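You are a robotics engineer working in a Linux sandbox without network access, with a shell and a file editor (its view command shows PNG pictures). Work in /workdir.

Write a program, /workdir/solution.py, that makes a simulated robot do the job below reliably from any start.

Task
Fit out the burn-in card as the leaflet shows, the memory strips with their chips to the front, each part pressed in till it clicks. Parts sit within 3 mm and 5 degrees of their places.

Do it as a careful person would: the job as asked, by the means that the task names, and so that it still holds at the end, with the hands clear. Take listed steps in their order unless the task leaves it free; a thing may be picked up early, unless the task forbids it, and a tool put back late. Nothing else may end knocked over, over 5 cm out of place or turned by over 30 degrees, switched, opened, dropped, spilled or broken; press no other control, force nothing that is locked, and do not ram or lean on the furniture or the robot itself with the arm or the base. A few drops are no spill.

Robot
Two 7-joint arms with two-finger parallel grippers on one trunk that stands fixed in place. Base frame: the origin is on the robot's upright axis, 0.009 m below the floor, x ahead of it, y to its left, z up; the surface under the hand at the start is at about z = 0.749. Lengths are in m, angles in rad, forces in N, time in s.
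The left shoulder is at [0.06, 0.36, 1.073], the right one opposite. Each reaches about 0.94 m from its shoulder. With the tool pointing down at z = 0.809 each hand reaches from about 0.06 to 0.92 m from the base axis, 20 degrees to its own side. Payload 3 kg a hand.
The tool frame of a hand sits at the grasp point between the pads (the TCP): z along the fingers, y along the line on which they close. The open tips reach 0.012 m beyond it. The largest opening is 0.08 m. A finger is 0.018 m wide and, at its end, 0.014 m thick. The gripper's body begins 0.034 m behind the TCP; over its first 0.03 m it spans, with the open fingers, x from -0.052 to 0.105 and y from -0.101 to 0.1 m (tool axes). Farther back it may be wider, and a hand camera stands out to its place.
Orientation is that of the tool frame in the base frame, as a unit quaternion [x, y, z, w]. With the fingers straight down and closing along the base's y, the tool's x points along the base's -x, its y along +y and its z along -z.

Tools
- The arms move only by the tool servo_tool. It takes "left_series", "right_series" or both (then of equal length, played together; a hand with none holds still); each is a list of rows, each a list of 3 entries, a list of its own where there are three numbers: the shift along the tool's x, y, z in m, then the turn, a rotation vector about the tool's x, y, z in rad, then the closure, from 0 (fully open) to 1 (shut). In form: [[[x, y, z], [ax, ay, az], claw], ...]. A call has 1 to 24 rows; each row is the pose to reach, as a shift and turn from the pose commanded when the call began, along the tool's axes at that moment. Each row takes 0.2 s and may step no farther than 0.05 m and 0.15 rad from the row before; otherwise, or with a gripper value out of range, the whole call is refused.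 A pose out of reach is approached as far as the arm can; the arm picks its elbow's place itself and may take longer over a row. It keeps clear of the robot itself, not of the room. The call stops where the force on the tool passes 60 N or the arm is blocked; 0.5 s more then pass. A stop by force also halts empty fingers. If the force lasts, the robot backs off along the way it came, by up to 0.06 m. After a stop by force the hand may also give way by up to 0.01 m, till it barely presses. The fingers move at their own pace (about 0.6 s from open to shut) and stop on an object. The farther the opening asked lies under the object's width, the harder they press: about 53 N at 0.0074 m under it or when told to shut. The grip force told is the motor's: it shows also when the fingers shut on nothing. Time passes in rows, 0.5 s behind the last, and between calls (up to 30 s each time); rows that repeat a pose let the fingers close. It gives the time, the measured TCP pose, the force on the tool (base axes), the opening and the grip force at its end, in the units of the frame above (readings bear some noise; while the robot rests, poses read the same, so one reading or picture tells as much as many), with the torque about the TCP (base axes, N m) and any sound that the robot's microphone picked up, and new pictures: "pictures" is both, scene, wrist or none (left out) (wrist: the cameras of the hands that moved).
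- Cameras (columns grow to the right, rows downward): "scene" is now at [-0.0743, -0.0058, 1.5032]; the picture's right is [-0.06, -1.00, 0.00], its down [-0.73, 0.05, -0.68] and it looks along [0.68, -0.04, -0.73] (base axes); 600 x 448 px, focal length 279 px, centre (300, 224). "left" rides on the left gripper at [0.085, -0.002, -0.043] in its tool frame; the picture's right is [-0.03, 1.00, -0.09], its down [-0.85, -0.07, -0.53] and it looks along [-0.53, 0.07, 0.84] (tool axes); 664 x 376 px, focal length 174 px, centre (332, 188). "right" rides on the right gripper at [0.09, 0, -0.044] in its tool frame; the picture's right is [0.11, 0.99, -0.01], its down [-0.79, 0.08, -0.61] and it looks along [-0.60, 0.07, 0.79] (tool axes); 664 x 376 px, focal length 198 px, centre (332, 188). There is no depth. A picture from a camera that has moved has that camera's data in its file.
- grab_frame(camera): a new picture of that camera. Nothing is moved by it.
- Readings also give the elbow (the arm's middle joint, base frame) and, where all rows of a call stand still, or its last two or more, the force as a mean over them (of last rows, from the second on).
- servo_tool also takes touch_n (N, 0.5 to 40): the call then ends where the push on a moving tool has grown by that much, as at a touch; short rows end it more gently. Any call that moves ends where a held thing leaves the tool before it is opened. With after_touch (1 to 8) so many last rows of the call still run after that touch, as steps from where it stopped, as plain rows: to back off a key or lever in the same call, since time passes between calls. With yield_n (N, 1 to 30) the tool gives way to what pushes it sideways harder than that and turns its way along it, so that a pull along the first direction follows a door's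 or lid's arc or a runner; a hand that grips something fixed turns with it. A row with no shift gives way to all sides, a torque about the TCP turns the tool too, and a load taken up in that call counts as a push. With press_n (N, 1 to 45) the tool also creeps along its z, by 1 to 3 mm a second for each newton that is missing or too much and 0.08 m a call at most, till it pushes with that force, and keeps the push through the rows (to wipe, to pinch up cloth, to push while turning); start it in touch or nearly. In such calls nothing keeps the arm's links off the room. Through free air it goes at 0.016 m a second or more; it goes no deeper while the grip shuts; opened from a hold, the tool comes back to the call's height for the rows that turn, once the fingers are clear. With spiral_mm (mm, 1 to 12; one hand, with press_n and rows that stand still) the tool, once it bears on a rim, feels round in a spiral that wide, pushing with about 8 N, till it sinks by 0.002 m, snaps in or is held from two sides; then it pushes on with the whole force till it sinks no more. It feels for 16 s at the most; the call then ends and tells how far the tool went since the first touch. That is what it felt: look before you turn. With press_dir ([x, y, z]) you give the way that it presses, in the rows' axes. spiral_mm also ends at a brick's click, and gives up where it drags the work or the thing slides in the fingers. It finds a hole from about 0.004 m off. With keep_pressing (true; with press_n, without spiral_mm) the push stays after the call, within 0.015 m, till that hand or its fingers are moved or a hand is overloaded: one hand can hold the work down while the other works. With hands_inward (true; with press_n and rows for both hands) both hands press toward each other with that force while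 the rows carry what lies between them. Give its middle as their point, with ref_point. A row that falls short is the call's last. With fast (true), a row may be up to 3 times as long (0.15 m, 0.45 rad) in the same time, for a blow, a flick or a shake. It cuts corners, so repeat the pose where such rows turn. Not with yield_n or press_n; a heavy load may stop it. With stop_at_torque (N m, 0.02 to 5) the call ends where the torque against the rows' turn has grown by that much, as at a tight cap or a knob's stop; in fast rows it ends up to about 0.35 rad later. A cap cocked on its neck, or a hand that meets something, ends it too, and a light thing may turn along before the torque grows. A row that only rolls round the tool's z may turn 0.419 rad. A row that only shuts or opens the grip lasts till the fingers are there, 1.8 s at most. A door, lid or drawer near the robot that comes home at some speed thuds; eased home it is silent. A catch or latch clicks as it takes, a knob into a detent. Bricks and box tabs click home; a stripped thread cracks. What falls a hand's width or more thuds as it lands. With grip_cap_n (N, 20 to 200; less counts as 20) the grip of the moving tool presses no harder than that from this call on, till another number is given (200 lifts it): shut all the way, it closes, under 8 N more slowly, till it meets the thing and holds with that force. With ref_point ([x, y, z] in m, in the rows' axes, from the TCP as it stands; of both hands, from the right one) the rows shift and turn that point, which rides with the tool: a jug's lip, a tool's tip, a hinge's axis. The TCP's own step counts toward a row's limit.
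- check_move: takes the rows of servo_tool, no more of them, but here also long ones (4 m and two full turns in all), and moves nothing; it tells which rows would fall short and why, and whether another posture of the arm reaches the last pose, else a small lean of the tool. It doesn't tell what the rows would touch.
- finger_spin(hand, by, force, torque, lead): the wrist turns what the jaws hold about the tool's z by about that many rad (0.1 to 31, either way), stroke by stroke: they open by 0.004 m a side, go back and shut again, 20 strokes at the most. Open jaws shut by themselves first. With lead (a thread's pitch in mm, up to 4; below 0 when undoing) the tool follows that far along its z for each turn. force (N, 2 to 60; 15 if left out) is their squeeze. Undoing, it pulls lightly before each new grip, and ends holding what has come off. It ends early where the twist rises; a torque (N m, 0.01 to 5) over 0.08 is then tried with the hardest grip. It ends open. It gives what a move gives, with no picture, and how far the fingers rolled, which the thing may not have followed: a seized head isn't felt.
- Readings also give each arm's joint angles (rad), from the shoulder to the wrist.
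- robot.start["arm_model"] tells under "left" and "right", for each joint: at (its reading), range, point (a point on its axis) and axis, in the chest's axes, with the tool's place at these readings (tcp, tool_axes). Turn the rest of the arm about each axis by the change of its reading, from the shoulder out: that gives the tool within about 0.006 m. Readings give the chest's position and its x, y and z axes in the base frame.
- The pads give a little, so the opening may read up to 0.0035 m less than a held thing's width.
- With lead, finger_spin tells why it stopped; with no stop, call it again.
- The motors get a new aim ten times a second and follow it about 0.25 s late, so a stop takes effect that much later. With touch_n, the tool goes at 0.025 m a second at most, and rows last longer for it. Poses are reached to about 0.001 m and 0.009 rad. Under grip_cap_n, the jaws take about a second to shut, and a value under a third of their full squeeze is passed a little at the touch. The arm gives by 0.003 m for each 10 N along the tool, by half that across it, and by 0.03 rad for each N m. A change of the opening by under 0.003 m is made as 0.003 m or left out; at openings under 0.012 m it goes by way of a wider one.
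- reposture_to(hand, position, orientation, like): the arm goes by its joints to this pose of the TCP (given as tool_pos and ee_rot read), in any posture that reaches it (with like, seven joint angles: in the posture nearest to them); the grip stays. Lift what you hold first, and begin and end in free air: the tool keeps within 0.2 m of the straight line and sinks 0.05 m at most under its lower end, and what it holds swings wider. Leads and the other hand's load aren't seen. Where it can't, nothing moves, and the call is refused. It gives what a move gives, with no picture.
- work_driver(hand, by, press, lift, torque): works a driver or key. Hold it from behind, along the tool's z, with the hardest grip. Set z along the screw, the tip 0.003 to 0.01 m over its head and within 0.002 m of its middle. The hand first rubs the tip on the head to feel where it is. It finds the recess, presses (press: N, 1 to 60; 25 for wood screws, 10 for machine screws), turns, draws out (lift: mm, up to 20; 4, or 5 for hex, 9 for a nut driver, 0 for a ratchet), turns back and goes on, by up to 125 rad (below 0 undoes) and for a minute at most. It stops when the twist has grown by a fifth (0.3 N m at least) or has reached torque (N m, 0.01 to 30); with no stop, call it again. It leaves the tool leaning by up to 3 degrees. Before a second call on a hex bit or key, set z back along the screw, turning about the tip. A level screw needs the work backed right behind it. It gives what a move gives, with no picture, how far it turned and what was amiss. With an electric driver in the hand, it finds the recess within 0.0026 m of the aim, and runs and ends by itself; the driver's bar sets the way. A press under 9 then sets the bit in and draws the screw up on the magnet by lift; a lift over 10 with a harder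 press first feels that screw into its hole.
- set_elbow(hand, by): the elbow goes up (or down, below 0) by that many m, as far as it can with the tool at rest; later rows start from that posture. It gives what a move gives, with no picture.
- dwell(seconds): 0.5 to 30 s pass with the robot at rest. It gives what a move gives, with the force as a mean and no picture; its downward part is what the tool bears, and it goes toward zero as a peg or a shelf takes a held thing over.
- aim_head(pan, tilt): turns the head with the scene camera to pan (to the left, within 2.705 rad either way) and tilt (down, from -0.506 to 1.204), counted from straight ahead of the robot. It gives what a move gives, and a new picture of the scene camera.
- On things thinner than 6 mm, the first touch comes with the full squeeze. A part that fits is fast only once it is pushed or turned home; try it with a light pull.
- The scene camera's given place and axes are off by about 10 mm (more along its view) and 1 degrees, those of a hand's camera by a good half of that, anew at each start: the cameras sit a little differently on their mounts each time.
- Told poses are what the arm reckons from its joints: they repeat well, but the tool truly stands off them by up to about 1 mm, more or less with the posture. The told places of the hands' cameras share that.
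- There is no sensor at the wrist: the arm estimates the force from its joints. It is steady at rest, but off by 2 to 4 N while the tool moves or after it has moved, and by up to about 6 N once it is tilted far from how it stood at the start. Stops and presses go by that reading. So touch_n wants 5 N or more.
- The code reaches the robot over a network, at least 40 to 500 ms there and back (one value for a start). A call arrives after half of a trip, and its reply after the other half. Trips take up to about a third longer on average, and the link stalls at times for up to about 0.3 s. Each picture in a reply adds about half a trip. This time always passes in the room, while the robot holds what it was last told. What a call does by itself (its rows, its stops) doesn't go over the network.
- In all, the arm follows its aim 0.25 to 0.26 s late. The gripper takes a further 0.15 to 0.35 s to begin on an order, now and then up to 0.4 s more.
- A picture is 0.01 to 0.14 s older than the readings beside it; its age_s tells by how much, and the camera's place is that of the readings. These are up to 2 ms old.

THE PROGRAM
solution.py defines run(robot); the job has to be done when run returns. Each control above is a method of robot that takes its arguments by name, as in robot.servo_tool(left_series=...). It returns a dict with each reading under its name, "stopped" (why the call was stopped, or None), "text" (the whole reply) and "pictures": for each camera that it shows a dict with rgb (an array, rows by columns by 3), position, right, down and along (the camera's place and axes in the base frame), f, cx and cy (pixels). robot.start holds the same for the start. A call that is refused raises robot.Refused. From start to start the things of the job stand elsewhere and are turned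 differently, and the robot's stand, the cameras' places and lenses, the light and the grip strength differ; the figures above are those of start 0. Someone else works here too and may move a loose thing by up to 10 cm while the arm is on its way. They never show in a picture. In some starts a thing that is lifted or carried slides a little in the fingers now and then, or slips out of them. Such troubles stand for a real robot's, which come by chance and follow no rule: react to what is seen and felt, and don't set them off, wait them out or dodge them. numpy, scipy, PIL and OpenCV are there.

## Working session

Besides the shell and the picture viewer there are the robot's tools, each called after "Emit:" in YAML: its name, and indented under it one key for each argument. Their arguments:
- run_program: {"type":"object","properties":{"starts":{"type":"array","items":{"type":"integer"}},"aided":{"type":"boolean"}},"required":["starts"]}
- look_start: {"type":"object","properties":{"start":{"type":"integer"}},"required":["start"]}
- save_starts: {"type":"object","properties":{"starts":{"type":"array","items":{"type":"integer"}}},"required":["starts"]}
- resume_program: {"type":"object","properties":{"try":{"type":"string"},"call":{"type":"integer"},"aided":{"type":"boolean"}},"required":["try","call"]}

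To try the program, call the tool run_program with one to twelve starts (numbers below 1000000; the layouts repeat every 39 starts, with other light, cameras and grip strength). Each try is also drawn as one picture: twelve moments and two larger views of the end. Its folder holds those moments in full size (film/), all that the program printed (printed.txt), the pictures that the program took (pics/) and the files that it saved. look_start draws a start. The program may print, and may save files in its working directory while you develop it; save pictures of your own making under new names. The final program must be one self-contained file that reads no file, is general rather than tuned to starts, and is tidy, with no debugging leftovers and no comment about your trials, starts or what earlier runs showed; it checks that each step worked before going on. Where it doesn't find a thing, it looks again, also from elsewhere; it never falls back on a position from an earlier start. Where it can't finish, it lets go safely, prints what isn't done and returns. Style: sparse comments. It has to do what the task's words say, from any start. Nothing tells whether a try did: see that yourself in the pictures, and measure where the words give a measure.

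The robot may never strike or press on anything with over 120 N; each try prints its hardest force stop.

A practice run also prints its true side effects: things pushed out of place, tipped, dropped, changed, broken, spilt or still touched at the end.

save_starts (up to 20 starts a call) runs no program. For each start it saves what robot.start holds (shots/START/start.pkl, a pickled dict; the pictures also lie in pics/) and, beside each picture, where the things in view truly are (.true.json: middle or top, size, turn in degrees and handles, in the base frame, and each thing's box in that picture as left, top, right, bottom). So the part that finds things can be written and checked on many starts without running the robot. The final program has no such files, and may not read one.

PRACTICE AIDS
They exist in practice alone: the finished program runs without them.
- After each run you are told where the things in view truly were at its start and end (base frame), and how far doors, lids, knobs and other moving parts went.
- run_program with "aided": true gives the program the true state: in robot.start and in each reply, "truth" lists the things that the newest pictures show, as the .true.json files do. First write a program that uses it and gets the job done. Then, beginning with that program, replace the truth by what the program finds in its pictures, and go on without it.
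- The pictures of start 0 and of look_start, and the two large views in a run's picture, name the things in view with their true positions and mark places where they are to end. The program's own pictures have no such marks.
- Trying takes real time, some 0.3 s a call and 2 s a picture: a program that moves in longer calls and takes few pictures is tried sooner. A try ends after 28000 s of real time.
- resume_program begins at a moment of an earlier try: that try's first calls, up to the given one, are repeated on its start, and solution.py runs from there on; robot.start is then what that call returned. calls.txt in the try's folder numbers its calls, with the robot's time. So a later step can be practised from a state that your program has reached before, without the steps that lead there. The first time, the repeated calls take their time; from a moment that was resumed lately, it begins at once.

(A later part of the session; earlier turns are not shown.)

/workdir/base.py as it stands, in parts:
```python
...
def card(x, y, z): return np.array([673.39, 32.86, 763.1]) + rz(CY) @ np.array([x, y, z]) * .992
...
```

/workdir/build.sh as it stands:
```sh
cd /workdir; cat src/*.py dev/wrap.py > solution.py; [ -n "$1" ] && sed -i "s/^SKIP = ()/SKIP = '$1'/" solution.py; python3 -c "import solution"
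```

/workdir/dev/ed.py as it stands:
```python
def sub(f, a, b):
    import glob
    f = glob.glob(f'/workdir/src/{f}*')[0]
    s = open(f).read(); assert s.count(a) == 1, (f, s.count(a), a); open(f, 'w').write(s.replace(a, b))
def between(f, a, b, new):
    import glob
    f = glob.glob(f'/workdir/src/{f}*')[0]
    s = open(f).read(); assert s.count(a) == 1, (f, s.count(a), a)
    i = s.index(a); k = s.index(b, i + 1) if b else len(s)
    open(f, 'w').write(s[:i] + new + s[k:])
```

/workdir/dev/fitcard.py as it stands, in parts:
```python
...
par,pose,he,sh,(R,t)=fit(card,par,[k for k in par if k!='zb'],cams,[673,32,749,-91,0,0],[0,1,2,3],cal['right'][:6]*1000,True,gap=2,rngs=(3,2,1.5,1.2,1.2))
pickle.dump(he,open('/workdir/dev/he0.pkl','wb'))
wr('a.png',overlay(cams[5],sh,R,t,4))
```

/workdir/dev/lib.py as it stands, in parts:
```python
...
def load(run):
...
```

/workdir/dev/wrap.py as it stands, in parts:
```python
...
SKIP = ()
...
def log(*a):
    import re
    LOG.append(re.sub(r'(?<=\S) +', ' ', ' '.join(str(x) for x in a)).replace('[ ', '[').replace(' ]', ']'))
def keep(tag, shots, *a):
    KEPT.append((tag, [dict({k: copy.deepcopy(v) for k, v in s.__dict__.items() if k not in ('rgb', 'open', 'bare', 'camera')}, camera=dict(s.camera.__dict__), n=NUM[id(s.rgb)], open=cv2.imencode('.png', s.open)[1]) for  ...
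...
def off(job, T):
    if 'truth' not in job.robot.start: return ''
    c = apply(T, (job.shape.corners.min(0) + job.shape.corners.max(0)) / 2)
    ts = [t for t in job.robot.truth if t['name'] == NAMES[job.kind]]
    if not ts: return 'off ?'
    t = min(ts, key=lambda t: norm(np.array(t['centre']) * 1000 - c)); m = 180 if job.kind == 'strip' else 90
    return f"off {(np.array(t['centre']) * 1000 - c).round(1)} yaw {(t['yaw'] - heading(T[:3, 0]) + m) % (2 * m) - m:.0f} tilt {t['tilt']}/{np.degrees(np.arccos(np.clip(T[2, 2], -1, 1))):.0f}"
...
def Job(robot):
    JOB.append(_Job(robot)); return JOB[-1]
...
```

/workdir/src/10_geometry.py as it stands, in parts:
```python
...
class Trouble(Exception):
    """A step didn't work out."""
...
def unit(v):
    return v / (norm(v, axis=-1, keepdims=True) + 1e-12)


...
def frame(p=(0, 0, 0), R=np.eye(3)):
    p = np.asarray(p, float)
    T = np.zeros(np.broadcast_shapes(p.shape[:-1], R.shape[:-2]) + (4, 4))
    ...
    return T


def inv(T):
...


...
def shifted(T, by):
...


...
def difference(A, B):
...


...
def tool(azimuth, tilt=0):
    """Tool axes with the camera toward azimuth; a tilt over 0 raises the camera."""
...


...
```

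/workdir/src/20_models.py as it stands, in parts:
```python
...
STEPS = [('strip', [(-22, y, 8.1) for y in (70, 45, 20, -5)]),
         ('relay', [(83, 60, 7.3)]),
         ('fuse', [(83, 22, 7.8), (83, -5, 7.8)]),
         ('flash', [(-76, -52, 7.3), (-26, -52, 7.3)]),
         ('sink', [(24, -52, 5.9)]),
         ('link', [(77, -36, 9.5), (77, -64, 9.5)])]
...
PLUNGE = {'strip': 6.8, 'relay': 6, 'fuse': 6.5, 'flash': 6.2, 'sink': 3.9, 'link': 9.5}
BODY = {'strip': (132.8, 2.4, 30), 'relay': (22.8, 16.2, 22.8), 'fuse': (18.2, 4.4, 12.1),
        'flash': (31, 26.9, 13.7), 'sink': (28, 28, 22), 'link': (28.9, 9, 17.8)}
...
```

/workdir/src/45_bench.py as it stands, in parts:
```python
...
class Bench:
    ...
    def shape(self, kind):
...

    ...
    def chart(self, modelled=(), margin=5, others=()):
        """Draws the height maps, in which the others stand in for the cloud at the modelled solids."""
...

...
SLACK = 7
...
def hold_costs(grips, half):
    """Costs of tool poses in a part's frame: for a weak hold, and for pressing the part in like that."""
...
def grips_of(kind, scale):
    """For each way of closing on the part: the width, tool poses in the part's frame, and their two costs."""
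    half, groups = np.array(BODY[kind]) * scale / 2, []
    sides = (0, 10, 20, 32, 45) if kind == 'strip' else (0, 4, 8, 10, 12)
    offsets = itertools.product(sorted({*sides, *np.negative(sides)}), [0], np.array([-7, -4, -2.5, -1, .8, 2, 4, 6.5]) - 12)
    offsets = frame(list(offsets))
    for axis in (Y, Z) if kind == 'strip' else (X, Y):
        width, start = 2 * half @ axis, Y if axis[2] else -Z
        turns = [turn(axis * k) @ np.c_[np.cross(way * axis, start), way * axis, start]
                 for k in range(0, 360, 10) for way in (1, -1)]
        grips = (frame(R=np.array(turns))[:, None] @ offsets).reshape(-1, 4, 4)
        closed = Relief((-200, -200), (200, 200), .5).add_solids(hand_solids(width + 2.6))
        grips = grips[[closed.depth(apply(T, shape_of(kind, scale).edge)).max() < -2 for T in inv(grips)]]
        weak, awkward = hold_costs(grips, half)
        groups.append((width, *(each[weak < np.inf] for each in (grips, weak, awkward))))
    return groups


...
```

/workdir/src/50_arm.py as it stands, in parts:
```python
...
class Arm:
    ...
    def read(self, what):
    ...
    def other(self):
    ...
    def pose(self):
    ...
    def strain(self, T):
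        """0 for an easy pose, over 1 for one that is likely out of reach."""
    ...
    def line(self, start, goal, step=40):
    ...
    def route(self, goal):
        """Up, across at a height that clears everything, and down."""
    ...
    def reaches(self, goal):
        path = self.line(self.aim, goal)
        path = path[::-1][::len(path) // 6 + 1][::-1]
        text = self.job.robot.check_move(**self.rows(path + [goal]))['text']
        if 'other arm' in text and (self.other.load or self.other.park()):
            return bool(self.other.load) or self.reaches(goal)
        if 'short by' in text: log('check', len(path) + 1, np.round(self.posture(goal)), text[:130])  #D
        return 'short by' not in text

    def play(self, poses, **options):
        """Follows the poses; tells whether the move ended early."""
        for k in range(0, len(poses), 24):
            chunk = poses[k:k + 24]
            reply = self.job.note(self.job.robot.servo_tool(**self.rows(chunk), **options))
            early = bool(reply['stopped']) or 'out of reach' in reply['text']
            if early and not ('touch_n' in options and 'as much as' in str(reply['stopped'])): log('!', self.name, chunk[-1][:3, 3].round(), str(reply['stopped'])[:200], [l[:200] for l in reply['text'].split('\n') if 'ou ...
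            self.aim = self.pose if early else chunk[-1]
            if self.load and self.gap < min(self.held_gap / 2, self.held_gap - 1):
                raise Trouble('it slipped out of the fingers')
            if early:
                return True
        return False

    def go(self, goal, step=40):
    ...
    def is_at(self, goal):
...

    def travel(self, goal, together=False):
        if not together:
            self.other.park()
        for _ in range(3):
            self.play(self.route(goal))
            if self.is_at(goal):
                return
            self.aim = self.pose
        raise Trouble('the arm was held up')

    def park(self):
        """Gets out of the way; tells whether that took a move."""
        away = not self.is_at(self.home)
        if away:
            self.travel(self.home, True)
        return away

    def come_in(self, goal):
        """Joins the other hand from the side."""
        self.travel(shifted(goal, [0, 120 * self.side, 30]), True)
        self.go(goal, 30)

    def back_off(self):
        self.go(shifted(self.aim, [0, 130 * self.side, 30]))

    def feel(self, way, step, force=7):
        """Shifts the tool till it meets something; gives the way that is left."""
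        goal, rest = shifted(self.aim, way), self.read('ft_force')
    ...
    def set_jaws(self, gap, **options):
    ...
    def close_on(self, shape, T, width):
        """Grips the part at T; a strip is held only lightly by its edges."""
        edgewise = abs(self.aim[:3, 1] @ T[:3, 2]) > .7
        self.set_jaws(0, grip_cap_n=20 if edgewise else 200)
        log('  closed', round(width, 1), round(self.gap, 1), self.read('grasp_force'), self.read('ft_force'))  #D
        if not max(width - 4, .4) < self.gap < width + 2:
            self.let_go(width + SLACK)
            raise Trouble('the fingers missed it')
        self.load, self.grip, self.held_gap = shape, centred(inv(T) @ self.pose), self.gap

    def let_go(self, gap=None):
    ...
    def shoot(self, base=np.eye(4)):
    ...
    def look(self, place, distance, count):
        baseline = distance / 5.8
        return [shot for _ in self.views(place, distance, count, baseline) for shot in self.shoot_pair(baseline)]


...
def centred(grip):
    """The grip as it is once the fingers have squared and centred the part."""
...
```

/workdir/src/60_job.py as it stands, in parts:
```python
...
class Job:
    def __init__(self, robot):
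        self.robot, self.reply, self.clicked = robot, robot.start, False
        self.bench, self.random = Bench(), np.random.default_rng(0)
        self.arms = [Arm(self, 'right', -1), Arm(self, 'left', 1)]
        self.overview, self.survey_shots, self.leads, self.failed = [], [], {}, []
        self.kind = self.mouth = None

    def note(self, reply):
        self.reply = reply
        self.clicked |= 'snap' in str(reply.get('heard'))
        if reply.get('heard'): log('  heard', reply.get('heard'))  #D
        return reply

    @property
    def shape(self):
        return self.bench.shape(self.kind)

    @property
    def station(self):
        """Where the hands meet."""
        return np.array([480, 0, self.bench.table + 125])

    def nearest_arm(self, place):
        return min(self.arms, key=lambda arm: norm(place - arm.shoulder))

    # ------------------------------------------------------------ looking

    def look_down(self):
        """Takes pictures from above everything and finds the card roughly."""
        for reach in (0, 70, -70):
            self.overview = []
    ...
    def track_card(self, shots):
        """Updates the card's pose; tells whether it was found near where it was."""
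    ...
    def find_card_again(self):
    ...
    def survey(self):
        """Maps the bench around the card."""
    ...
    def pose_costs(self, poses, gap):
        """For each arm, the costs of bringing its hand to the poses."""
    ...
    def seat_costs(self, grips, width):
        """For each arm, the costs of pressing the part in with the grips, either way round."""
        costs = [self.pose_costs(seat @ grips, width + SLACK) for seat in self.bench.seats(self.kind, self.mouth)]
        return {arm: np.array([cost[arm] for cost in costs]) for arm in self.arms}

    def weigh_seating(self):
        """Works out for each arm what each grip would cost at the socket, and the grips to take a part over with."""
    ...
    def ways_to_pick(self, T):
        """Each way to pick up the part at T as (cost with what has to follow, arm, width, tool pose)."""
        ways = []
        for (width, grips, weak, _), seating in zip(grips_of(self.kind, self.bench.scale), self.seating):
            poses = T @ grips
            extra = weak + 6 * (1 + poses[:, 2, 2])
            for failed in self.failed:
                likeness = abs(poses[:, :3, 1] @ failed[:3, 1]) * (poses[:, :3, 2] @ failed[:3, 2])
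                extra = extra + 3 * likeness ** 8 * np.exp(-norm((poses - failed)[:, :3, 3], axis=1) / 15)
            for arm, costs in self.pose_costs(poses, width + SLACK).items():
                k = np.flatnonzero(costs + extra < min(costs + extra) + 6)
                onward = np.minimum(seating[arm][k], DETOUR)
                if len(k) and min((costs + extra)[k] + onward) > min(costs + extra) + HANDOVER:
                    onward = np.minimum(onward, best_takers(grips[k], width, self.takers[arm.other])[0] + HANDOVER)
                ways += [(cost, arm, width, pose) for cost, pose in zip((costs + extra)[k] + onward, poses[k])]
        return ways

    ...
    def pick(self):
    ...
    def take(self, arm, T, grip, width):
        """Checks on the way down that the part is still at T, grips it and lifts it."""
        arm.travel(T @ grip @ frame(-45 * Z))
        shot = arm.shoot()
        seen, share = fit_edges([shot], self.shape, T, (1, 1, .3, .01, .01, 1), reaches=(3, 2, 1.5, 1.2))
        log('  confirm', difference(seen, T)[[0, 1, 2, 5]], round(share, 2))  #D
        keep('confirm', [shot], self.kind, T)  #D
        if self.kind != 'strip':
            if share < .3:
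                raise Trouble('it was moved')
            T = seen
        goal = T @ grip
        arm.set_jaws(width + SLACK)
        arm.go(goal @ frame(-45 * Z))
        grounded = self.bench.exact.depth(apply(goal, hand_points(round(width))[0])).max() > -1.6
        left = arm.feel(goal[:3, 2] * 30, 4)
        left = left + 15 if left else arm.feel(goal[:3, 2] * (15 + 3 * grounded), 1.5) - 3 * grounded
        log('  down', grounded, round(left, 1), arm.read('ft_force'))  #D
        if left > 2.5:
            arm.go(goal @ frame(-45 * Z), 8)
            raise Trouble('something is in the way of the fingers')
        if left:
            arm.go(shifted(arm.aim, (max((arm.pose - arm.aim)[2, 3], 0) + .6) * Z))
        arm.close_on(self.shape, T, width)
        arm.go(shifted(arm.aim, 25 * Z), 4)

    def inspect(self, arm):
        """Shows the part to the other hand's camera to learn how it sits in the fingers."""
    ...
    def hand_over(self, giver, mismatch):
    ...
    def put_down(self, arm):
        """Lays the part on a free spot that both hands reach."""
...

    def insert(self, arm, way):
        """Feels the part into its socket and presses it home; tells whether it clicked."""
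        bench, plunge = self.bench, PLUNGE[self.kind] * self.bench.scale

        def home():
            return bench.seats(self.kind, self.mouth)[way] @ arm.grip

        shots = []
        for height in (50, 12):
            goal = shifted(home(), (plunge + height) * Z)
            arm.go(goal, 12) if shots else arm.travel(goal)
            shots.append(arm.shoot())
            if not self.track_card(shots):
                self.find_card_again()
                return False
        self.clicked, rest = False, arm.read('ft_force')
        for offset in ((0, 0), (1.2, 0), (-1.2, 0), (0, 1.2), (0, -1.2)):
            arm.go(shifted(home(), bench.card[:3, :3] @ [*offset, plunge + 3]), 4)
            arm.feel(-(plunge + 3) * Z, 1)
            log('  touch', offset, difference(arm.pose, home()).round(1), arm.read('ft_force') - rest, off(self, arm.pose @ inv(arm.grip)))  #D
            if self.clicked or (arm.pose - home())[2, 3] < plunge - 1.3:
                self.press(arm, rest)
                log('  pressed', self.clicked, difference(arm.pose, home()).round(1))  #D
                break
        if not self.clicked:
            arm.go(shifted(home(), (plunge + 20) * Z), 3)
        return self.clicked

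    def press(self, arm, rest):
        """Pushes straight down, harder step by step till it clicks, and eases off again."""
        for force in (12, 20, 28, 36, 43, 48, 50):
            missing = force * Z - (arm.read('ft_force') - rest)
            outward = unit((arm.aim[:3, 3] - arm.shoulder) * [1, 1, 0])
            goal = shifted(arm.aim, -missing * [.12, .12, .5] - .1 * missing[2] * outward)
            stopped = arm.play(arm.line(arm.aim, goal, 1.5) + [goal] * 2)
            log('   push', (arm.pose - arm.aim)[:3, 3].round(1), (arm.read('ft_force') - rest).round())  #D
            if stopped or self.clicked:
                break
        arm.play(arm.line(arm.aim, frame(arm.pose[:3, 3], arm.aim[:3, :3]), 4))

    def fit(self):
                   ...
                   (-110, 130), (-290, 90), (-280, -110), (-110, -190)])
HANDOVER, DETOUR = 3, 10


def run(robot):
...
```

Emit:
run_program:
  starts: [0]
  aided: true

```text
start 0: the program ran to its end; ended at 1469 s after 783 calls; force stops 0; side effects: none; picture: runs/017_start0/film.png
truly, at the start (base frame, m): memory strip middle [0.664, 0.273, 0.771], turned -159.0 degrees; memory strip middle [0.672, 0.25, 0.771], turned -159.0 degrees; memory strip middle [0.681, 0.228, 0.771], turned -159.0 degrees; memory strip middle [0.689, 0.206, 0.771], turned -159.0 degrees; flash carrier middle [0.51, -0.148, 0.76], turned 131.0 degrees; flash carrier middle [0.805, -0.007, 0.76], turned 112.0 degrees; heat sink middle [0.514, 0.044, 0.76], turned 142.0 degrees; orange relay middle [0.557, -0.293, 0.757], turned -146.0 degrees; blade fuse middle [0.63, -0.255, 0.751], turned -171.0 degrees; blade fuse middle [0.473, -0.03, 0.751], turned 144.0 degrees; bias link middle [0.778,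 -0.24, 0.754], turned 98.0 degrees; bias link middle [0.612, -0.144, 0.76], turned 146.0 degrees; cube sensor middle [0.583, 0.339, 0.767], turned -82.0 degrees; round sensor middle [0.575, 0.392, 0.77], turned -82.0 degrees; clamp thumb nut middle [0.642, 0.345, 0.764], turned -82.0 degrees; memory strip holder middle [0.677, 0.238, 0.757], turned -69.0 degrees
truly, at the end (base frame, m): memory strip middle [0.742, 0.054, 0.78], turned -91.0 degrees; memory strip middle [0.693, 0.054, 0.78], turned -91.0 degrees; memory strip middle [0.718, 0.054, 0.78], turned -91.0 degrees; memory strip middle [0.668, 0.055, 0.78], turned -91.0 degrees; flash carrier middle [0.51, -0.148, 0.76], turned 131.0 degrees; flash carrier middle [0.805, -0.007, 0.76], turned 112.0 degrees; heat sink middle [0.514, 0.044, 0.76], turned 142.0 degrees; orange relay middle [0.401, 0.041, 0.764], turned -180.0 degrees; blade fuse middle [0.667, -0.049, 0.774], turned 90.0 degrees; blade fuse middle [0.694, -0.05, 0.774], turned -91.0 degrees; bias link middle [0.778, -0.24, 0.754], turned 98.0 degrees; bias link middle [0.612, -0.144, 0.76], turned 146.0 degrees; socket thumb nut middle [0.598, -0.46, 0.809], turned -82.0 degrees; socket thumb nut middle [0.608, -0.531, 0.809], turned -82.0 degrees; pressure plate middle [0.603, -0.496, 0.798], turned -82.0 degrees; guide frame middle [0.603, -0.496, 0.784], turned -82.0 degrees
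fitted 6 calls 783 pics 196 cpu 67 ["it can't be fitted as it is held", 'the arm was held up', 'the arm was held up', "it can't be fitted as it is held", "it can't be fitted as it is held"]
```

```bash
cd /workdir && grep -v "push\|heard\|down\|confirm\|track\|leads\|closed" runs/017_start0/log.txt | cut -c1-200 | sed -n 6,200p; cat > dev/q.py <<'E'
import pickle,sys,glob,numpy as np
import cv2
r=sorted(glob.glob(f'/workdir/runs/*_start{sys.argv[1]}'))[-1]
Q=pickle.load(open(r+'/q.pkl','rb')); t=np.array([q[2] for q in Q])
im=np.full((640,1500,3),255,np.uint8)
cols=[(0,0,255),(0,160,0),(255,0,0),(0,0,0),(0,180,220),(200,0,200),(190,190,190)]
for a in (0,1):
    J=np.array([q[3+a] for q in Q])
    for v in range(-3,4): cv2.line(im,(0,160+320*a-v*50),(1500,160+320*a-v*50),(225,)*3 if v else (120,)*3)
    for k in (6,0,1,2,3,4,5): cv2.polylines(im,[np.c_[t/t[-1]*1500,160+320*a-J[:,k]*50].astype(np.int32)],False,cols[k],1,cv2.LINE_AA)
for s in range(0,int(t[-1]),200): cv2.putText(im,str(s),(int(s/t[-1]*1500),325),0,.4,(0,0,0))
cv2.imwrite('/workdir/v/a.png',im)
E
python3 dev/q.py 0
```

```text
  pick left 2.3 w 2 tilt 0 grip [0. -0. 8.] off [0.7 -0.3 0.1] yaw -1 tilt 3/0
  held left [-0.3 0.6 -0.6 -1.1 -0. -0.] 0.88 [0.1 -0.1 0.3] off [-0.1 -0.9 -0.3] yaw 0 tilt 71/71
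  seat cost [2.09]
  touch (0, 0) [0. -0.1 0.8 -0.1 0. -0.2] [-0.5 0.6 4.2] off [-0.3 0.7 -0.8] yaw -0 tilt 1/0
  pressed True [0. -0.1 0.8 -0.1 0. -0.2]
  fitted off [-0.3 0.5 -0.] yaw -0 tilt 0/0
strip (-22, 45) t 295.9
  pick left 3.4 w 2 tilt 0 grip [0. 0. 8.] off [1.2 -0.3 0.1] yaw -1 tilt 3/0
  held left [0.2 0.7 -0.9 -1.1 -0.2 -0.1] 0.88 [0.1 -0.2 0.3] off [0.3 -0.4 -0.6] yaw 1 tilt 71/71
  seat cost [0.53]
  touch (0, 0) [-0.1 -0.1 4.9 -0.2 0. 0.2] [-0.5 -1.4 0.1] off [-0.4 0.4 -0.7] yaw -0 tilt 1/0
  pressed True [-0.3 0. 1.5 -0.2 -0.2 0.]
  fitted off [0.5 0.3 0.2] yaw -0 tilt 0/0
strip (-22, 20) t 395.4
  pick left 1.8 w 2 tilt 0 grip [0. -0. 14.5] off [0.7 1.4 0.1] yaw 0 tilt 0/0
  held left [0.7 0.7 -0.6 -1. -0.1 -0.] 0.88 [-0.3 -0.1 0.2] off [0.3 -0.3 -0.] yaw -0 tilt 70/70
  seat cost [0.64]
  touch (0, 0) [0. 0.2 1.3 0. 0.3 -0.] [-4.9 1.7 3.9] off [0.2 -0.6 -1.] yaw -0 tilt 0/0
  pressed True [-0.3 0.2 1.3 -0.2 0. -0.1]
  fitted off [0.2 -0.4 0.2] yaw -0 tilt 0/0
strip (-22, -5) t 497.3
  pick left 5.3 w 2 tilt 10 grip [1.94 0. 11.03] off [-0.6 -0.3 2.1] yaw 0 tilt 4/0
  held left [-0.2 0.9 -2.4 -1.2 -0.1 0.1] 0.86 [0.4 -0. 0.1] off [-0.6 -0.4 0.1] yaw 0 tilt 80/80
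  seat cost [0.72]
  touch (0, 0) [-0. 0.3 0.9 -0. -0.1 -0.2] [-2.4 1.2 2.7] off [-0.1 -0. -0.8] yaw -0 tilt 1/0
  pressed True [0.1 0.3 0.9 -0.1 -0. -0.3]
  fitted off [-0.2 0.3 0.1] yaw -0 tilt 0/0
relay (83, 60) t 592.9
  locate [554.81 -290.65 757.11] 0.77 off [0.5 0.1 -0.1] yaw 0 tilt 90/90
  pick right 5.7 w 23 tilt 10 grip [0. 6.49 -9.27] off [0.5 0.1 -0.1] yaw 0 tilt 90/90
  held right [0.1 0.1 -1. -0. -0.9 -0.1] 0.85 [-0.4 -0.1 -0.4] off [0.8 1.5 -0.1] yaw -0 tilt 33/33
  seat cost [inf inf]
  handover 1.9 w 16 [-1.39 0. 7.88] [0.17 0. -0.98]
  held left [-0.1 0.1 -0.4 0.1 -0.1 -0.2] 0.84 [-0. -0.1 0.2] off [0.2 0.8 -0.] yaw -1 tilt 61/60
  seat cost [2.08 inf]
check 6 [686. 50. -22.] left hand would fall short: row 5, 6 (row 5: joint 1, 2 at its end (1 is at the shoulder); short by 0.031 m and 0.122 rad; another
TROUBLE it can't be fitted as it is held
relay (83, 60) t 764.8
! left [391. -3. 829.] None ['left hand out of reach, approached as far as the arm can: row 2 (row 2: joint 1, 2 at its end (1 is at the shoulder); short by 0.003 m and 0.017 rad)']
! left [391. -3. 829.] None ['left hand out of reach, approached as far as the arm can: row 2 (row 2: joint 1, 2 at its end (1 is at the shoulder); short by 0.004 m and 0.017 rad)']
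TROUBLE the arm was held up
relay (83, 60) t 771.8
! left [407. -10. 829.] None ['left hand out of reach, approached as far as the arm can: row 1 (row 1: joint 1, 2 at its end (1 is at the shoulder); short by 0.014 m and 0.0 rad)']
TROUBLE the arm was held up
fuse (83, 22) t 777.0
  locate [474.69 -28.28 751.33] 0.83 off [0.3 1. -0.2] yaw -0 tilt 87/87
  pick right 8.6 w 18 tilt 7 grip [0. -11.58 -8.11] off [0.3 1. -0.2] yaw -0 tilt 87/87
  held right [0.5 -0. -1.1 0.1 -1. 0.3] 0.87 [0.2 -0.1 -0.2] off [-0.3 1.5 0.7] yaw 0 tilt 17/16
  seat cost [inf inf]
  handover 4.3 w 18 [0. 4. 14.5] [0. 0. -1.]
  held left [0.5 0. -0.2 -0.1 0.4 -0.1] 0.85 [0.2 -0.1 0.2] off [0.5 1.3 -0.1] yaw -0 tilt 70/70
  seat cost [2.31 2.33]
check 6 [677. 54. -103.] left hand would fall short: row 5, 6 (row 5: joint 1 at its end (1 is at the shoulder); short by 0.032 m and 0.244 rad; another po
check 6 [667. 51. 77.] left hand would fall short: row 5, 6 (row 5: joint 1, 2 at its end (1 is at the shoulder); short by 0.024 m and 0.244 rad; another
TROUBLE it can't be fitted as it is held
fuse (83, 22) t 947.9
  locate [440.14 -60.06 751.74] 0.83 off [-0.3 0.7 -0.6] yaw -0 tilt 87/87
  pick left 8.6 w 18 tilt 7 grip [0. -11.58 -8.11] off [-0.3 0.7 -0.6] yaw -0 tilt 87/87
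! left [486. -3. 882.] None ['left hand out of reach, approached as far as the arm can: row 4 (row 4: joint 1, 7 at its end (1 is at the shoulder); short by 0.003 m and 0.087 rad)']
! left [486. -3. 882.] None ['left hand out of reach, approached as far as the arm can: row 3 (row 3: joint 1, 7 at its end (1 is at the shoulder); short by 0.001 m and 0.07 rad)']
  held left [0.7 0. 0. 0.4 -1.1 -0.2] 0.81 [0.1 -0. 0.] off [-0.5 0.6 -0.] yaw 0 tilt 17/16
  seat cost [inf inf]
  handover 4.3 w 18 [0. 4. 14.5] [0. 0. -1.]
  held right [0.9 -0.1 -0.9 -0. -0.5 -0.7] 0.85 [-0.1 -0. -0.1] off [-0.2 1.4 0.9] yaw -0 tilt 71/70
  seat cost [2.35 2.4]
  touch (0, 0) [0.1 -0.2 1.7 0.2 0. 0.2] [-0.7 1.4 2.1] off [-0.4 0.6 -1.1] yaw -0 tilt 1/0
  pressed True [-0.6 -0. 0.2 0.3 0.4 0.3]
  fitted off [-0.3 0.4 -0.4] yaw -0 tilt 0/0
fuse (83, -5) t 1123.0
  locate [629.07 -252.79 751.6] 0.83 off [0.5 1.1 -0.4] yaw 1 tilt 87/87
  pick right 8.6 w 18 tilt 3 grip [0. -11.2 -10.] off [0.5 1.1 -0.4] yaw 1 tilt 87/87
  held right [0.4 -0.1 -0.7 0.2 -1.8 0.1] 0.81 [0.1 -0. -0.1] off [0.1 1.6 0.4] yaw 0 tilt 24/23
  seat cost [inf inf]
  handover 3.3 w 4 [0. 0. 14.5] [0. 0. -1.]
  held left [-0.6 0. -0.1 0.1 -0.7 0.7] 0.82 [0.2 0. -0.2] off [-0. 0.6 -0.4] yaw 2 tilt 70/71
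  seat cost [inf 1.98]
check 5 [650. 49. -10.] left hand would fall short: row 4, 5 (row 4: joint 1, 2 at its end (1 is at the shoulder); short by 0.018 m and 0.105 rad; another
TROUBLE it can't be fitted as it is held
fuse (83, -5) t 1292.8
  locate [447.43 -56.71 758.45] 0.68 off [0.5 0.2 -0.3] yaw 1 tilt 87/87
  pick right 7.3 w 4 tilt 7 grip [-7.15 0. -8.89] off [0.5 0.2 -0.3] yaw 1 tilt 87/87
  held right [-0.2 0.2 -1.1 -0.7 1.3 -0.] 0.81 [0.3 -0. -0.1] off [0.3 1. 0.] yaw -0 tilt 17/18
  seat cost [inf inf]
  handover 3.0 w 4 [2.26 0. 12.8] [-0.17 0. -0.98]
  held left [0.7 -0.1 -0.1 0.5 0.5 0.6] 0.83 [0.2 0.1 -0.2] off [0.1 0.2 0.1] yaw 2 tilt 60/60
  seat cost [inf 1.13]
  touch (0, 0) [0.2 0.5 1.1 -0.2 0. -0.1] [-1.2 0.7 1.1] off [-0.5 0.2 0.1] yaw 1 tilt 1/0
  pressed True [-0.1 -0. -0.1 0. -0.1 -0.1]
  fitted off [-0.2 0.6 -0.8] yaw 1 tilt 0/0
```

View /workdir/v/a.png

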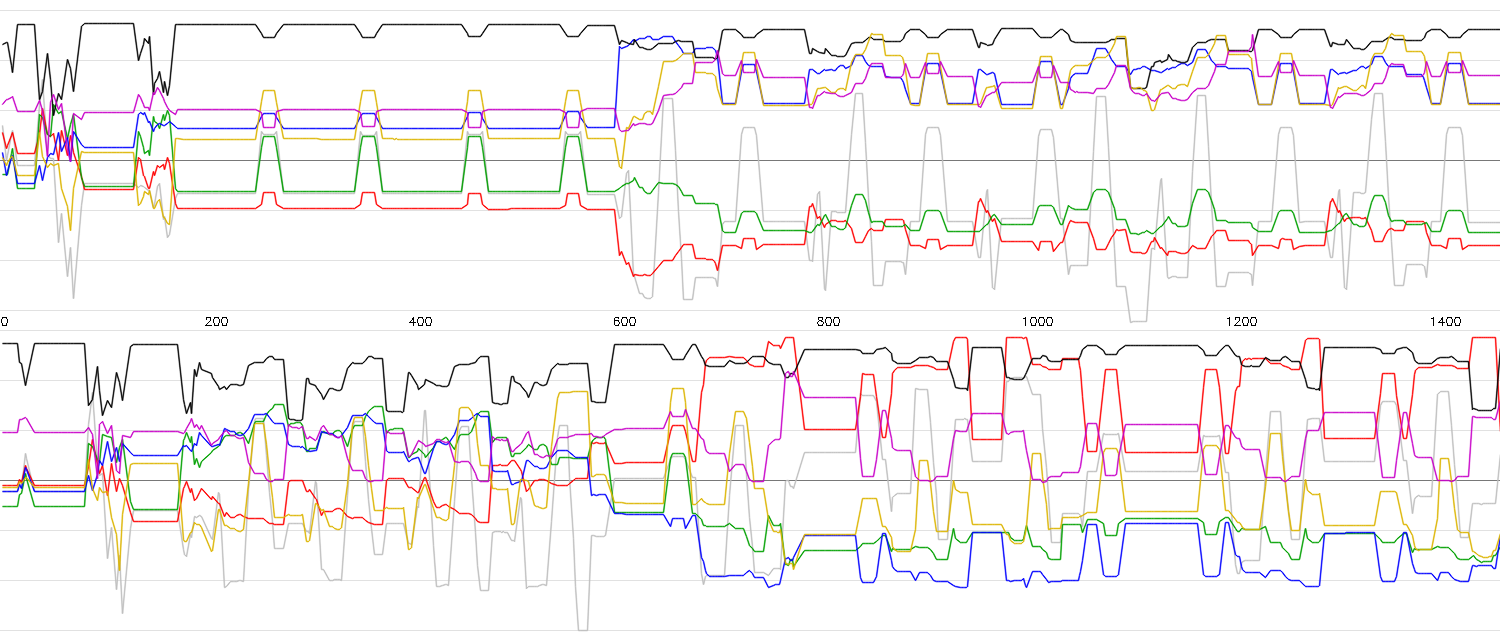

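```bash
cd /workdir && cat > /tmp/e.py <<'E'
import sys; sys.path.insert(0,'/workdir/dev')
from ed import *
sub('45', "[-7, -4, -2.5, -1, .8, 2, 4, 6.5]", "[-7, -4, -2.5, -1.7, -.8, .8, 2, 4, 6.5]")
sub('50', """    @property
    def carried(self):""", """    @property
    def is_empty(self):
        return self.gap < .35

    @property
    def elbow_swing(self):
        return abs(np.degrees(self.read('joint angles')[2]))

    @property
    def carried(self):""")
sub('50', """        return 'short by' not in text
""", """        if 'short by' in text and self.elbow_swing > 70 and self.park():
            return self.reaches(goal)
        return 'short by' not in text
""")
sub('50', "if self.load and self.gap < min(self.held_gap / 2, self.held_gap - 1):", "if self.load and self.is_empty:")
between('50', "    def travel(self, goal", "    def come_in", '''    def travel(self, goal, together=False):
        if not together:
            self.other.park()
        for attempt in range(4):
            if attempt == 2:
                self.park()
            self.play(self.route(goal))
            if self.is_at(goal):
                return
            self.aim = self.pose
        raise Trouble('the arm was held up')

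    def park(self):
        """Gets out of the way and brings the elbow back up; tells whether that took a move."""
        if self.is_at(self.home):
            return False
        if self.play(self.route(self.home)):
            self.play(self.route(self.home))
        if self.elbow_swing > 15 or not self.is_at(self.home):
            self.job.note(self.job.robot.reposture_to(
                hand=self.name, position=((self.home[:3, 3] - self.offset) / 1000).tolist(),
                orientation=Rotation.from_matrix(self.home[:3, :3]).as_quat().tolist(),
                like=[.34 * self.side, -.5, 0, 2.7, 0, .95, .34 * self.side]))
            self.aim = self.pose
        return self.is_at(self.home)

''')
sub('50', "        self.load, self.grip, self.held_gap = shape, centred(inv(T) @ self.pose), self.gap", "        self.load, self.grip = shape, centred(inv(T) @ self.pose)")
sub('50', "        if not max(width - 4, .4) < self.gap < width + 2:", "        if self.is_empty or not width - 4 < self.gap < width + 2:")
sub('50', """        baseline = distance / 5.8
""", """        if self.elbow_swing > 60:
            self.park()
        baseline = distance / 5.8
""")
sub('60', "for arm, costs in self.pose_costs(poses, width + SLACK).items():", "for arm, costs in self.pose_costs(shifted(poses, .8 * Z), width + SLACK).items():")
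between('60', "        if self.kind != 'strip':\n            if share < .3:", "        arm.set_jaws(width", """        if share < .3:
            raise Trouble('it was moved')
        T = T if self.kind == 'strip' else seen
        goal = T @ grip
""")
between('60', "    def insert(self", None, '''    def insert(self, arm, way):
        """Feels the part into its socket; tells whether it went in."""
        bench, plunge = self.bench, PLUNGE[self.kind] * self.bench.scale
        shots = []
        for height in (50, 12):
            goal = shifted(self.seats[way] @ arm.grip, (plunge + height) * Z)
            arm.go(goal, 12) if shots else arm.travel(goal)
            shots.append(arm.shoot())
            if not self.track_card(shots):
                self.find_card_again()
                return False
        home = self.seats[way] @ arm.grip
        self.clicked, self.rest_force = False, arm.read('ft_force')
        for offset in ((0, 0), (0, 1.2), (0, -1.2), (1.2, 0), (-1.2, 0)):
            arm.go(shifted(home, bench.card[:3, :3] @ [*offset, plunge + 3]), 4)
            arm.feel(-(plunge + 3) * Z, 1)
            log('  touch', offset, difference(arm.pose, home).round(1), arm.read('ft_force') - self.rest_force, off(self, arm.pose @ inv(arm.grip)))  #D
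            if self.clicked or (arm.pose - home)[2, 3] < plunge - 1.3:
                return True
            arm.go(shifted(arm.aim, 3 * Z))
        arm.go(shifted(arm.aim, 20 * Z), 5)
        return False

    def press(self, arm, floor):
        """Pushes straight down, harder step by step till it clicks, and eases off again."""
        for force in (12, 20, 28, 36, 43, 48, 50):
            if self.clicked or arm.pose[2, 3] < floor:
                break
            missing = force * Z - (arm.read('ft_force') - self.rest_force)
            outward = unit((arm.aim[:3, 3] - arm.shoulder) * [1, 1, 0])
            goal = shifted(arm.aim, -missing * [.12, .12, .5] - .1 * missing[2] * outward)
            stopped = arm.play(arm.line(arm.aim, goal, 1.5) + [goal] * 2)
            log('   push', (arm.pose - arm.aim)[:3, 3].round(1), (arm.read('ft_force') - self.rest_force).round(), round(arm.pose[2, 3] - floor - 2.5, 1))  #D
            if stopped:
                break
        arm.play(arm.line(arm.aim, frame(arm.pose[:3, 3], arm.aim[:3, :3]), 4))

    def press_with_fingertips(self, arm):
        poses = self.seats[0] @ frame((self.shape.corners[:, 2].max() + 12) * Z, np.array([tool(90), tool(-90)]))
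        home = poses[arm.strain(poses).argmin()]
        arm.travel(shifted(home, 25 * Z))
        arm.set_jaws(0, grip_cap_n=20)
        self.rest_force = arm.read('ft_force')
        arm.feel(-26 * Z, 1.5)
        log('  fingertips', (arm.pose - home)[2, 3])  #D
        if (arm.pose - home)[2, 3] < PLUNGE[self.kind]:
            self.press(arm, home[2, 3] - 2.5)
        arm.go(shifted(home, 25 * Z), 8)

    def seat(self, arm):
        """Brings the held part into its socket, by way of the other hand if need be, and presses it home."""
        for _ in range(6):
            mismatch = self.inspect(arm)
            _, awkward = hold_costs([arm.grip], np.array(BODY[self.kind]) * self.bench.scale / 2)
            costs = self.seat_costs(shifted(arm.grip, .7 * Z)[None], arm.gap + 1)[arm][:, 0] + awkward
            log('  seat cost', costs)  #D
            way = next((way for way in np.argsort(costs) if costs[way] < 10 and arm.reaches(self.seats[way] @ arm.grip)), None)
            if way is None:
                arm = self.hand_over(arm, mismatch)
            elif self.insert(arm, way):
                self.press(arm, (self.seats[way] @ arm.grip)[2, 3] - 2.5)
                self.presses += 1
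                log('  pressed', self.clicked, difference(arm.pose, self.seats[way] @ arm.grip).round(1))  #D
                if self.clicked or self.presses > 1 or arm.feel(25 * Z, 2):
                    arm.let_go()
                    return arm
        raise Trouble("it doesn't go into its socket")

    def fit(self):
        """One go at fetching a part and fitting it."""
        bench = self.bench
        if self.leads is None:
            self.survey()
        self.weigh_seating()
        arm = self.seat(self.pick())
        keep('seated', [arm.shoot()], self.kind, self.seats[0])  #D
        if not self.clicked:
            self.press_with_fingertips(arm)
        if not self.clicked:
            self.leads[self.kind].insert(0, (*self.seats[0][:2, 3], bench.card[2, 3]))
            raise Trouble("it doesn't click in")
        bench.fitted.append((self.kind, inv(bench.card) @ self.seats[0]))
        bench.chart()
        self.failed, self.presses = [], 0
        log('  fitted', off(self, self.seats[0]))  #D

    def free_hands(self):
        for arm in self.arms:
            if arm.load and arm.is_empty:
                arm.load = self.leads = None
        for arm in self.arms:
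            if arm.load and arm.other.load:
                arm.let_go()
            elif arm.load:
                self.put_down(arm)

    def stand_clear(self):
        for arm in self.arms:
            arm.park()

    def persist(self, step, attempts):
        for _ in range(attempts):
            log(self.kind, self.mouth, 't', self.reply['time_s'])  #D
            try:
                self.free_hands()
                step()
                return True
            except (Trouble, self.robot.Refused) as trouble:
                log('TROUBLE', trouble)  #D
                self.trouble = trouble
        return False


CALIBRATION_VIEWS = [(-130, 25, 195), (-130, -15, 215), (-45, -25, 215), (-45, 5, 330), (-45, 20, 150),
                     (40, -22, 215), (40, 22, 150), (130, 35, 300), (130, 35, 160), (130, 5, 195)]
SURVEY = np.array([(60, -190), (240, -190), (420, -160), (400, 110), (230, -30), (230, 130), (60, 130),
                   (-110, 130), (-290, 90), (-280, -110), (-110, -190)])
HANDOVER, DETOUR = 3, 10


def run(robot):
    job = Job(robot)
    sockets = [(kind, mouth) for kind, mouths in STEPS for mouth in mouths]
    if job.persist(job.set_up, 3):
        for job.kind, job.mouth in sockets:
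            if job.kind in SKIP: continue  #D
            if not job.persist(job.fit, ATTEMPTS):
                job.failed, job.presses = [], 0; continue  #D
                break
    left = [kind for kind, _ in sockets[len(job.bench.fitted):]]
    left = []  #D
    if left:
        print(f'Stopped, since {job.trouble}. Not fitted: {", ".join(left)}.')
    job.persist(job.stand_clear, 3)
''')
sub('60', "HANDOVER, DETOUR = 3, 10", "HANDOVER, DETOUR = 3, 10\nATTEMPTS = 10\nATTEMPTS = 4  #D")
sub('60', """        self.overview, self.survey_shots, self.leads, self.failed = [], [], {}, []
        self.kind = self.mouth = None
""", """        self.overview, self.survey_shots, self.failed, self.presses = [], [], [], 0
        self.kind = self.mouth = self.leads = self.rest_force = self.trouble = None
""")
sub('60', """    @property
    def station(self):""", """    @property
    def seats(self):
        return self.bench.seats(self.kind, self.mouth)

    @property
    def station(self):""")
sub('60', "for seat in self.bench.seats(self.kind, self.mouth)]", "for seat in self.seats]")
E
python3 /tmp/e.py && sh build.sh
```

```text
(no output)
```

Emit:
run_program:
  starts: [0,1,2,3]
  aided: true

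```text
start 0: the program ran to its end; ended at 1991 s after 1060 calls; force stops 0; side effects: none; picture: runs/018_start0/film.png
truly, at the start (base frame, m): memory strip middle [0.664, 0.273, 0.771], turned -159.0 degrees; memory strip middle [0.672, 0.251, 0.771], turned -159.0 degrees; memory strip middle [0.681, 0.228, 0.771], turned -159.0 degrees; memory strip middle [0.689, 0.206, 0.771], turned -159.0 degrees; flash carrier middle [0.51, -0.148, 0.76], turned 131.0 degrees; flash carrier middle [0.805, -0.007, 0.76], turned 112.0 degrees; heat sink middle [0.514, 0.044, 0.76], turned 142.0 degrees; orange relay middle [0.557, -0.293, 0.757], turned -146.0 degrees; blade fuse middle [0.63, -0.257, 0.751], turned -171.0 degrees; blade fuse middle [0.471, -0.032, 0.751], turned 144.0 degrees; bias link middle [0.778, -0.24, 0.754], turned 98.0 degrees; bias link middle [0.612, -0.144, 0.76], turned 146.0 degrees; cube sensor middle [0.583, 0.339, 0.766], turned -82.0 degrees; round sensor middle [0.575, 0.392, 0.771], turned -82.0 degrees; clamp thumb nut middle [0.642, 0.345, 0.765], turned -82.0 degrees; memory strip holder middle [0.677, 0.238, 0.758], turned -69.0 degrees
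truly, at the end (base frame, m): memory strip middle [0.743, 0.053, 0.78], turned -91.0 degrees; memory strip middle [0.668, 0.054, 0.78], turned -91.0 degrees; memory strip middle [0.718, 0.053, 0.781], turned -91.0 degrees; memory strip middle [0.693, 0.054, 0.78], turned -91.0 degrees; flash carrier middle [0.622, 0.109, 0.776], turned 89.0 degrees; flash carrier middle [0.621, 0.059, 0.776], turned -91.0 degrees; heat sink middle [0.621, 0.009, 0.776], turned 89.0 degrees; orange relay middle [0.732, -0.052, 0.779], turned 89.0 degrees; blade fuse middle [0.667, -0.051, 0.774], turned -90.0 degrees; blade fuse middle [0.694, -0.051, 0.774], turned 90.0 degrees; bias link middle [0.608, -0.044, 0.778], turned -91.0 degrees; bias link middle [0.636, -0.044, 0.777], turned -91.0 degrees; socket thumb nut middle [0.597, -0.458, 0.812], turned -82.0 degrees; socket thumb nut middle [0.608, -0.533, 0.812], turned -82.0 degrees; pressure plate middle [0.603, -0.496, 0.8], turned -82.0 degrees; guide frame middle [0.603, -0.496, 0.786], turned -82.0 degrees
fitted 12 calls 1060 pics 274 cpu 121 ['something is in the way of the fingers', "it can't be fitted as it is held"]

start 1: the program ran to its end; ended at 2541 s after 1368 calls; force stops 0; side effects: none; picture: runs/018_start1/film.png
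truly, at the start (base frame, m): memory strip middle [0.557, 0.323, 0.757], turned 28.0 degrees; memory strip middle [0.568, 0.303, 0.757], turned 28.0 degrees; memory strip middle [0.578, 0.284, 0.757], turned -152.0 degrees; memory strip middle [0.59, 0.263, 0.757], turned -152.0 degrees; flash carrier middle [0.773, 0.092, 0.747], turned 40.0 degrees; flash carrier middle [0.799, -0.067, 0.747], turned -3.0 degrees; heat sink middle [0.713, -0.134, 0.753], turned 159.0 degrees; orange relay middle [0.716, -0.039, 0.748], turned 125.0 degrees; blade fuse middle [0.803, 0.164, 0.738], turned -76.0 degrees; blade fuse middle [0.703, -0.194, 0.738], turned 157.0 degrees; bias link middle [0.802, -0.01, 0.741], turned 170.0 degrees; bias link middle [0.49, -0.096, 0.741], turned -163.0 degrees; memory strip holder middle [0.573, 0.293, 0.744], turned -62.0 degrees; cube sensor middle [0.576, 0.423, 0.754], turned -93.0 degrees; clamp thumb nut middle [0.634, 0.418, 0.751], turned -93.0 degrees; socket thumb nut middle [0.695, -0.348, 0.804], turned -95.0 degrees
truly, at the end (base frame, m): memory strip middle [0.677, 0.132, 0.767], turned -86.0 degrees; memory strip middle [0.653, 0.13, 0.767], turned -85.0 degrees; memory strip middle [0.628, 0.128, 0.767], turned -85.0 degrees; memory strip middle [0.702, 0.134, 0.767], turned -86.0 degrees; flash carrier middle [0.582, 0.129, 0.762], turned -85.0 degrees; flash carrier middle [0.579, 0.178, 0.762], turned 95.0 degrees; heat sink middle [0.586, 0.08, 0.762], turned -86.0 degrees; orange relay middle [0.701, 0.03, 0.766], turned 95.0 degrees; blade fuse middle [0.637, 0.025, 0.761], turned 96.0 degrees; blade fuse middle [0.663, 0.027, 0.761], turned 95.0 degrees; bias link middle [0.802, -0.01, 0.741], turned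 170.0 degrees; bias link middle [0.606, 0.029, 0.763], turned 94.0 degrees; round sensor middle [0.578, 0.475, 0.757], turned -93.0 degrees; cube sensor middle [0.576, 0.423, 0.754], turned -93.0 degrees; fixture plate middle [0.529, 0.641, 0.791], turned -68.0 degrees; clamp thumb nut middle [0.637, 0.474, 0.751], turned -93.0 degrees
fitted 11 calls 1368 pics 379 cpu 154 ["it can't be fitted as it is held", "it wasn't found where a hand can take it", "it wasn't found where a hand can take it", "it wasn't found where a hand can take it", "it wasn't found where a hand can take it"]

start 2: the program ran to its end; ended at 4505 s after 2771 calls; force stops 0; side effects: none; picture: runs/018_start2/film.png
truly, at the start (base frame, m): memory strip middle [0.63, 0.181, 0.755], turned -162.0 degrees; memory strip middle [0.637, 0.159, 0.755], turned -162.0 degrees; memory strip middle [0.644, 0.138, 0.755], turned -162.0 degrees; memory strip middle [0.651, 0.117, 0.755], turned -162.0 degrees; flash carrier middle [0.485, -0.203, 0.745], turned -149.0 degrees; flash carrier middle [0.65, -0.218, 0.75], turned -175.0 degrees; heat sink middle [0.822, 0.014, 0.745], turned -47.0 degrees; orange relay middle [0.845, -0.039, 0.742], turned 134.0 degrees; blade fuse middle [0.54, -0.056, 0.736], turned -96.0 degrees; blade fuse middle [0.554, -0.073, 0.736], turned 55.0 degrees; bias link middle [0.821, -0.127, 0.739], turned 57.0 degrees; bias link middle [0.567, -0.228, 0.739], turned -93.0 degrees; round sensor middle [0.663, 0.33, 0.756], turned -92.0 degrees; cube sensor middle [0.661, 0.276, 0.751], turned -92.0 degrees; memory strip holder middle [0.641, 0.147, 0.742], turned -72.0 degrees; clamp thumb nut middle [0.721, 0.272, 0.75], turned -92.0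 degrees
truly, at the end (base frame, m): memory strip middle [0.739, -0.019, 0.764], turned -90.0 degrees; memory strip middle [0.692, -0.019, 0.764], turned -91.0 degrees; memory strip middle [0.716, -0.019, 0.764], turned -90.0 degrees; memory strip middle [0.763, -0.02, 0.764], turned -91.0 degrees; flash carrier middle [0.649, 0.032, 0.759], turned -91.0 degrees; flash carrier middle [0.358, 0.137, 0.747], turned -169.0 degrees; heat sink middle [0.648, -0.062, 0.759], turned -90.0 degrees; orange relay middle [0.845, -0.039, 0.742], turned 134.0 degrees; blade fuse middle [0.692, -0.117, 0.758], turned -90.0 degrees; blade fuse middle [0.717, -0.118, 0.758], turned 88.0 degrees; bias link middle [0.637, -0.112, 0.761], turned 91.0 degrees; bias link middle [0.564, 0.122, 0.743], turned 124.0 degrees; scorched contact block middle [0.62, -0.435, 0.748], turned -149.0 degrees; spare part pad middle [0.62, -0.435, 0.737]; fixture plate middle [0.677, 0.472, 0.789], turned -91.0 degrees; socket thumb nut middle [0.715, -0.547, 0.794], turned -61.0 degrees
fitted 9 calls 2770 pics 800 cpu 289 ["it can't be fitted as it is held", "it wasn't found where a hand can take it", "it wasn't found where a hand can take it", "it wasn't found where a hand can take it", "it wasn't found where a hand can take it", "it wasn't found where a hand can take it", 'the arm was held up', 'it slipped out of the fingers']

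start 3: the program ran to its end; ended at 245 s after 124 calls; force stops 0; side effects: none; picture: runs/018_start3/film.png
truly, at the start (base frame, m): memory strip middle [0.517, 0.22, 0.767], turned 169.0 degrees; memory strip middle [0.513, 0.198, 0.767], turned 169.0 degrees; memory strip middle [0.509, 0.176, 0.767], turned 169.0 degrees; memory strip middle [0.504, 0.152, 0.767], turned -11.0 degrees; flash carrier middle [0.419, -0.098, 0.758], turned 91.0 degrees; flash carrier middle [0.721, -0.049, 0.758], turned -74.0 degrees; heat sink middle [0.749, -0.334, 0.758], turned -145.0 degrees; orange relay middle [0.403, -0.29, 0.755], turned 127.0 degrees; blade fuse middle [0.754, -0.082, 0.749], turned 2.0 degrees; blade fuse middle [0.465, -0.107, 0.749], turned -178.0 degrees; bias link middle [0.608, -0.227, 0.757], turned 64.0 degrees; bias link middle [0.453, -0.169, 0.752], turned 138.0 degrees; memory strip holder middle [0.511, 0.186, 0.755], turned -101.0 degrees; spacer sleeve middle [0.599, 0.303, 0.787], turned -98.0 degrees; plug holder middle [0.654, -0.237, 0.755], turned -90.0 degrees; scorched contact block middle [0.579, -0.358, 0.761], turned -86.0 degrees
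truly, at the end (base frame, m): memory strip middle [0.517, 0.22, 0.767], turned 169.0 degrees; memory strip middle [0.513, 0.198, 0.767], turned 169.0 degrees; memory strip middle [0.509, 0.176, 0.767], turned 169.0 degrees; memory strip middle [0.504, 0.152, 0.767], turned -11.0 degrees; flash carrier middle [0.419, -0.098, 0.758], turned 91.0 degrees; flash carrier middle [0.721, -0.049, 0.758], turned -74.0 degrees; heat sink middle [0.749, -0.334, 0.758], turned -145.0 degrees; orange relay middle [0.403, -0.29, 0.755], turned 127.0 degrees; blade fuse middle [0.754, -0.082, 0.749], turned 2.0 degrees; blade fuse middle [0.465, -0.107, 0.749], turned -178.0 degrees; bias link middle [0.608, -0.227, 0.757], turned 64.0 degrees; bias link middle [0.453, -0.169, 0.752], turned 138.0 degrees; socket thumb nut middle [0.58, -0.489, 0.81], turned -72.0 degrees; round sensor middle [0.492, 0.37, 0.769], turned -98.0 degrees; fixture plate middle [0.518, 0.543, 0.806], turned -84.0 degrees; pressure plate middle [0.592, -0.525, 0.798], turned -72.0 degrees
fitted 0 calls 124 pics 30 cpu 14 ['the arm was held up', 'the arm was held up', 'the arm was held up']
```

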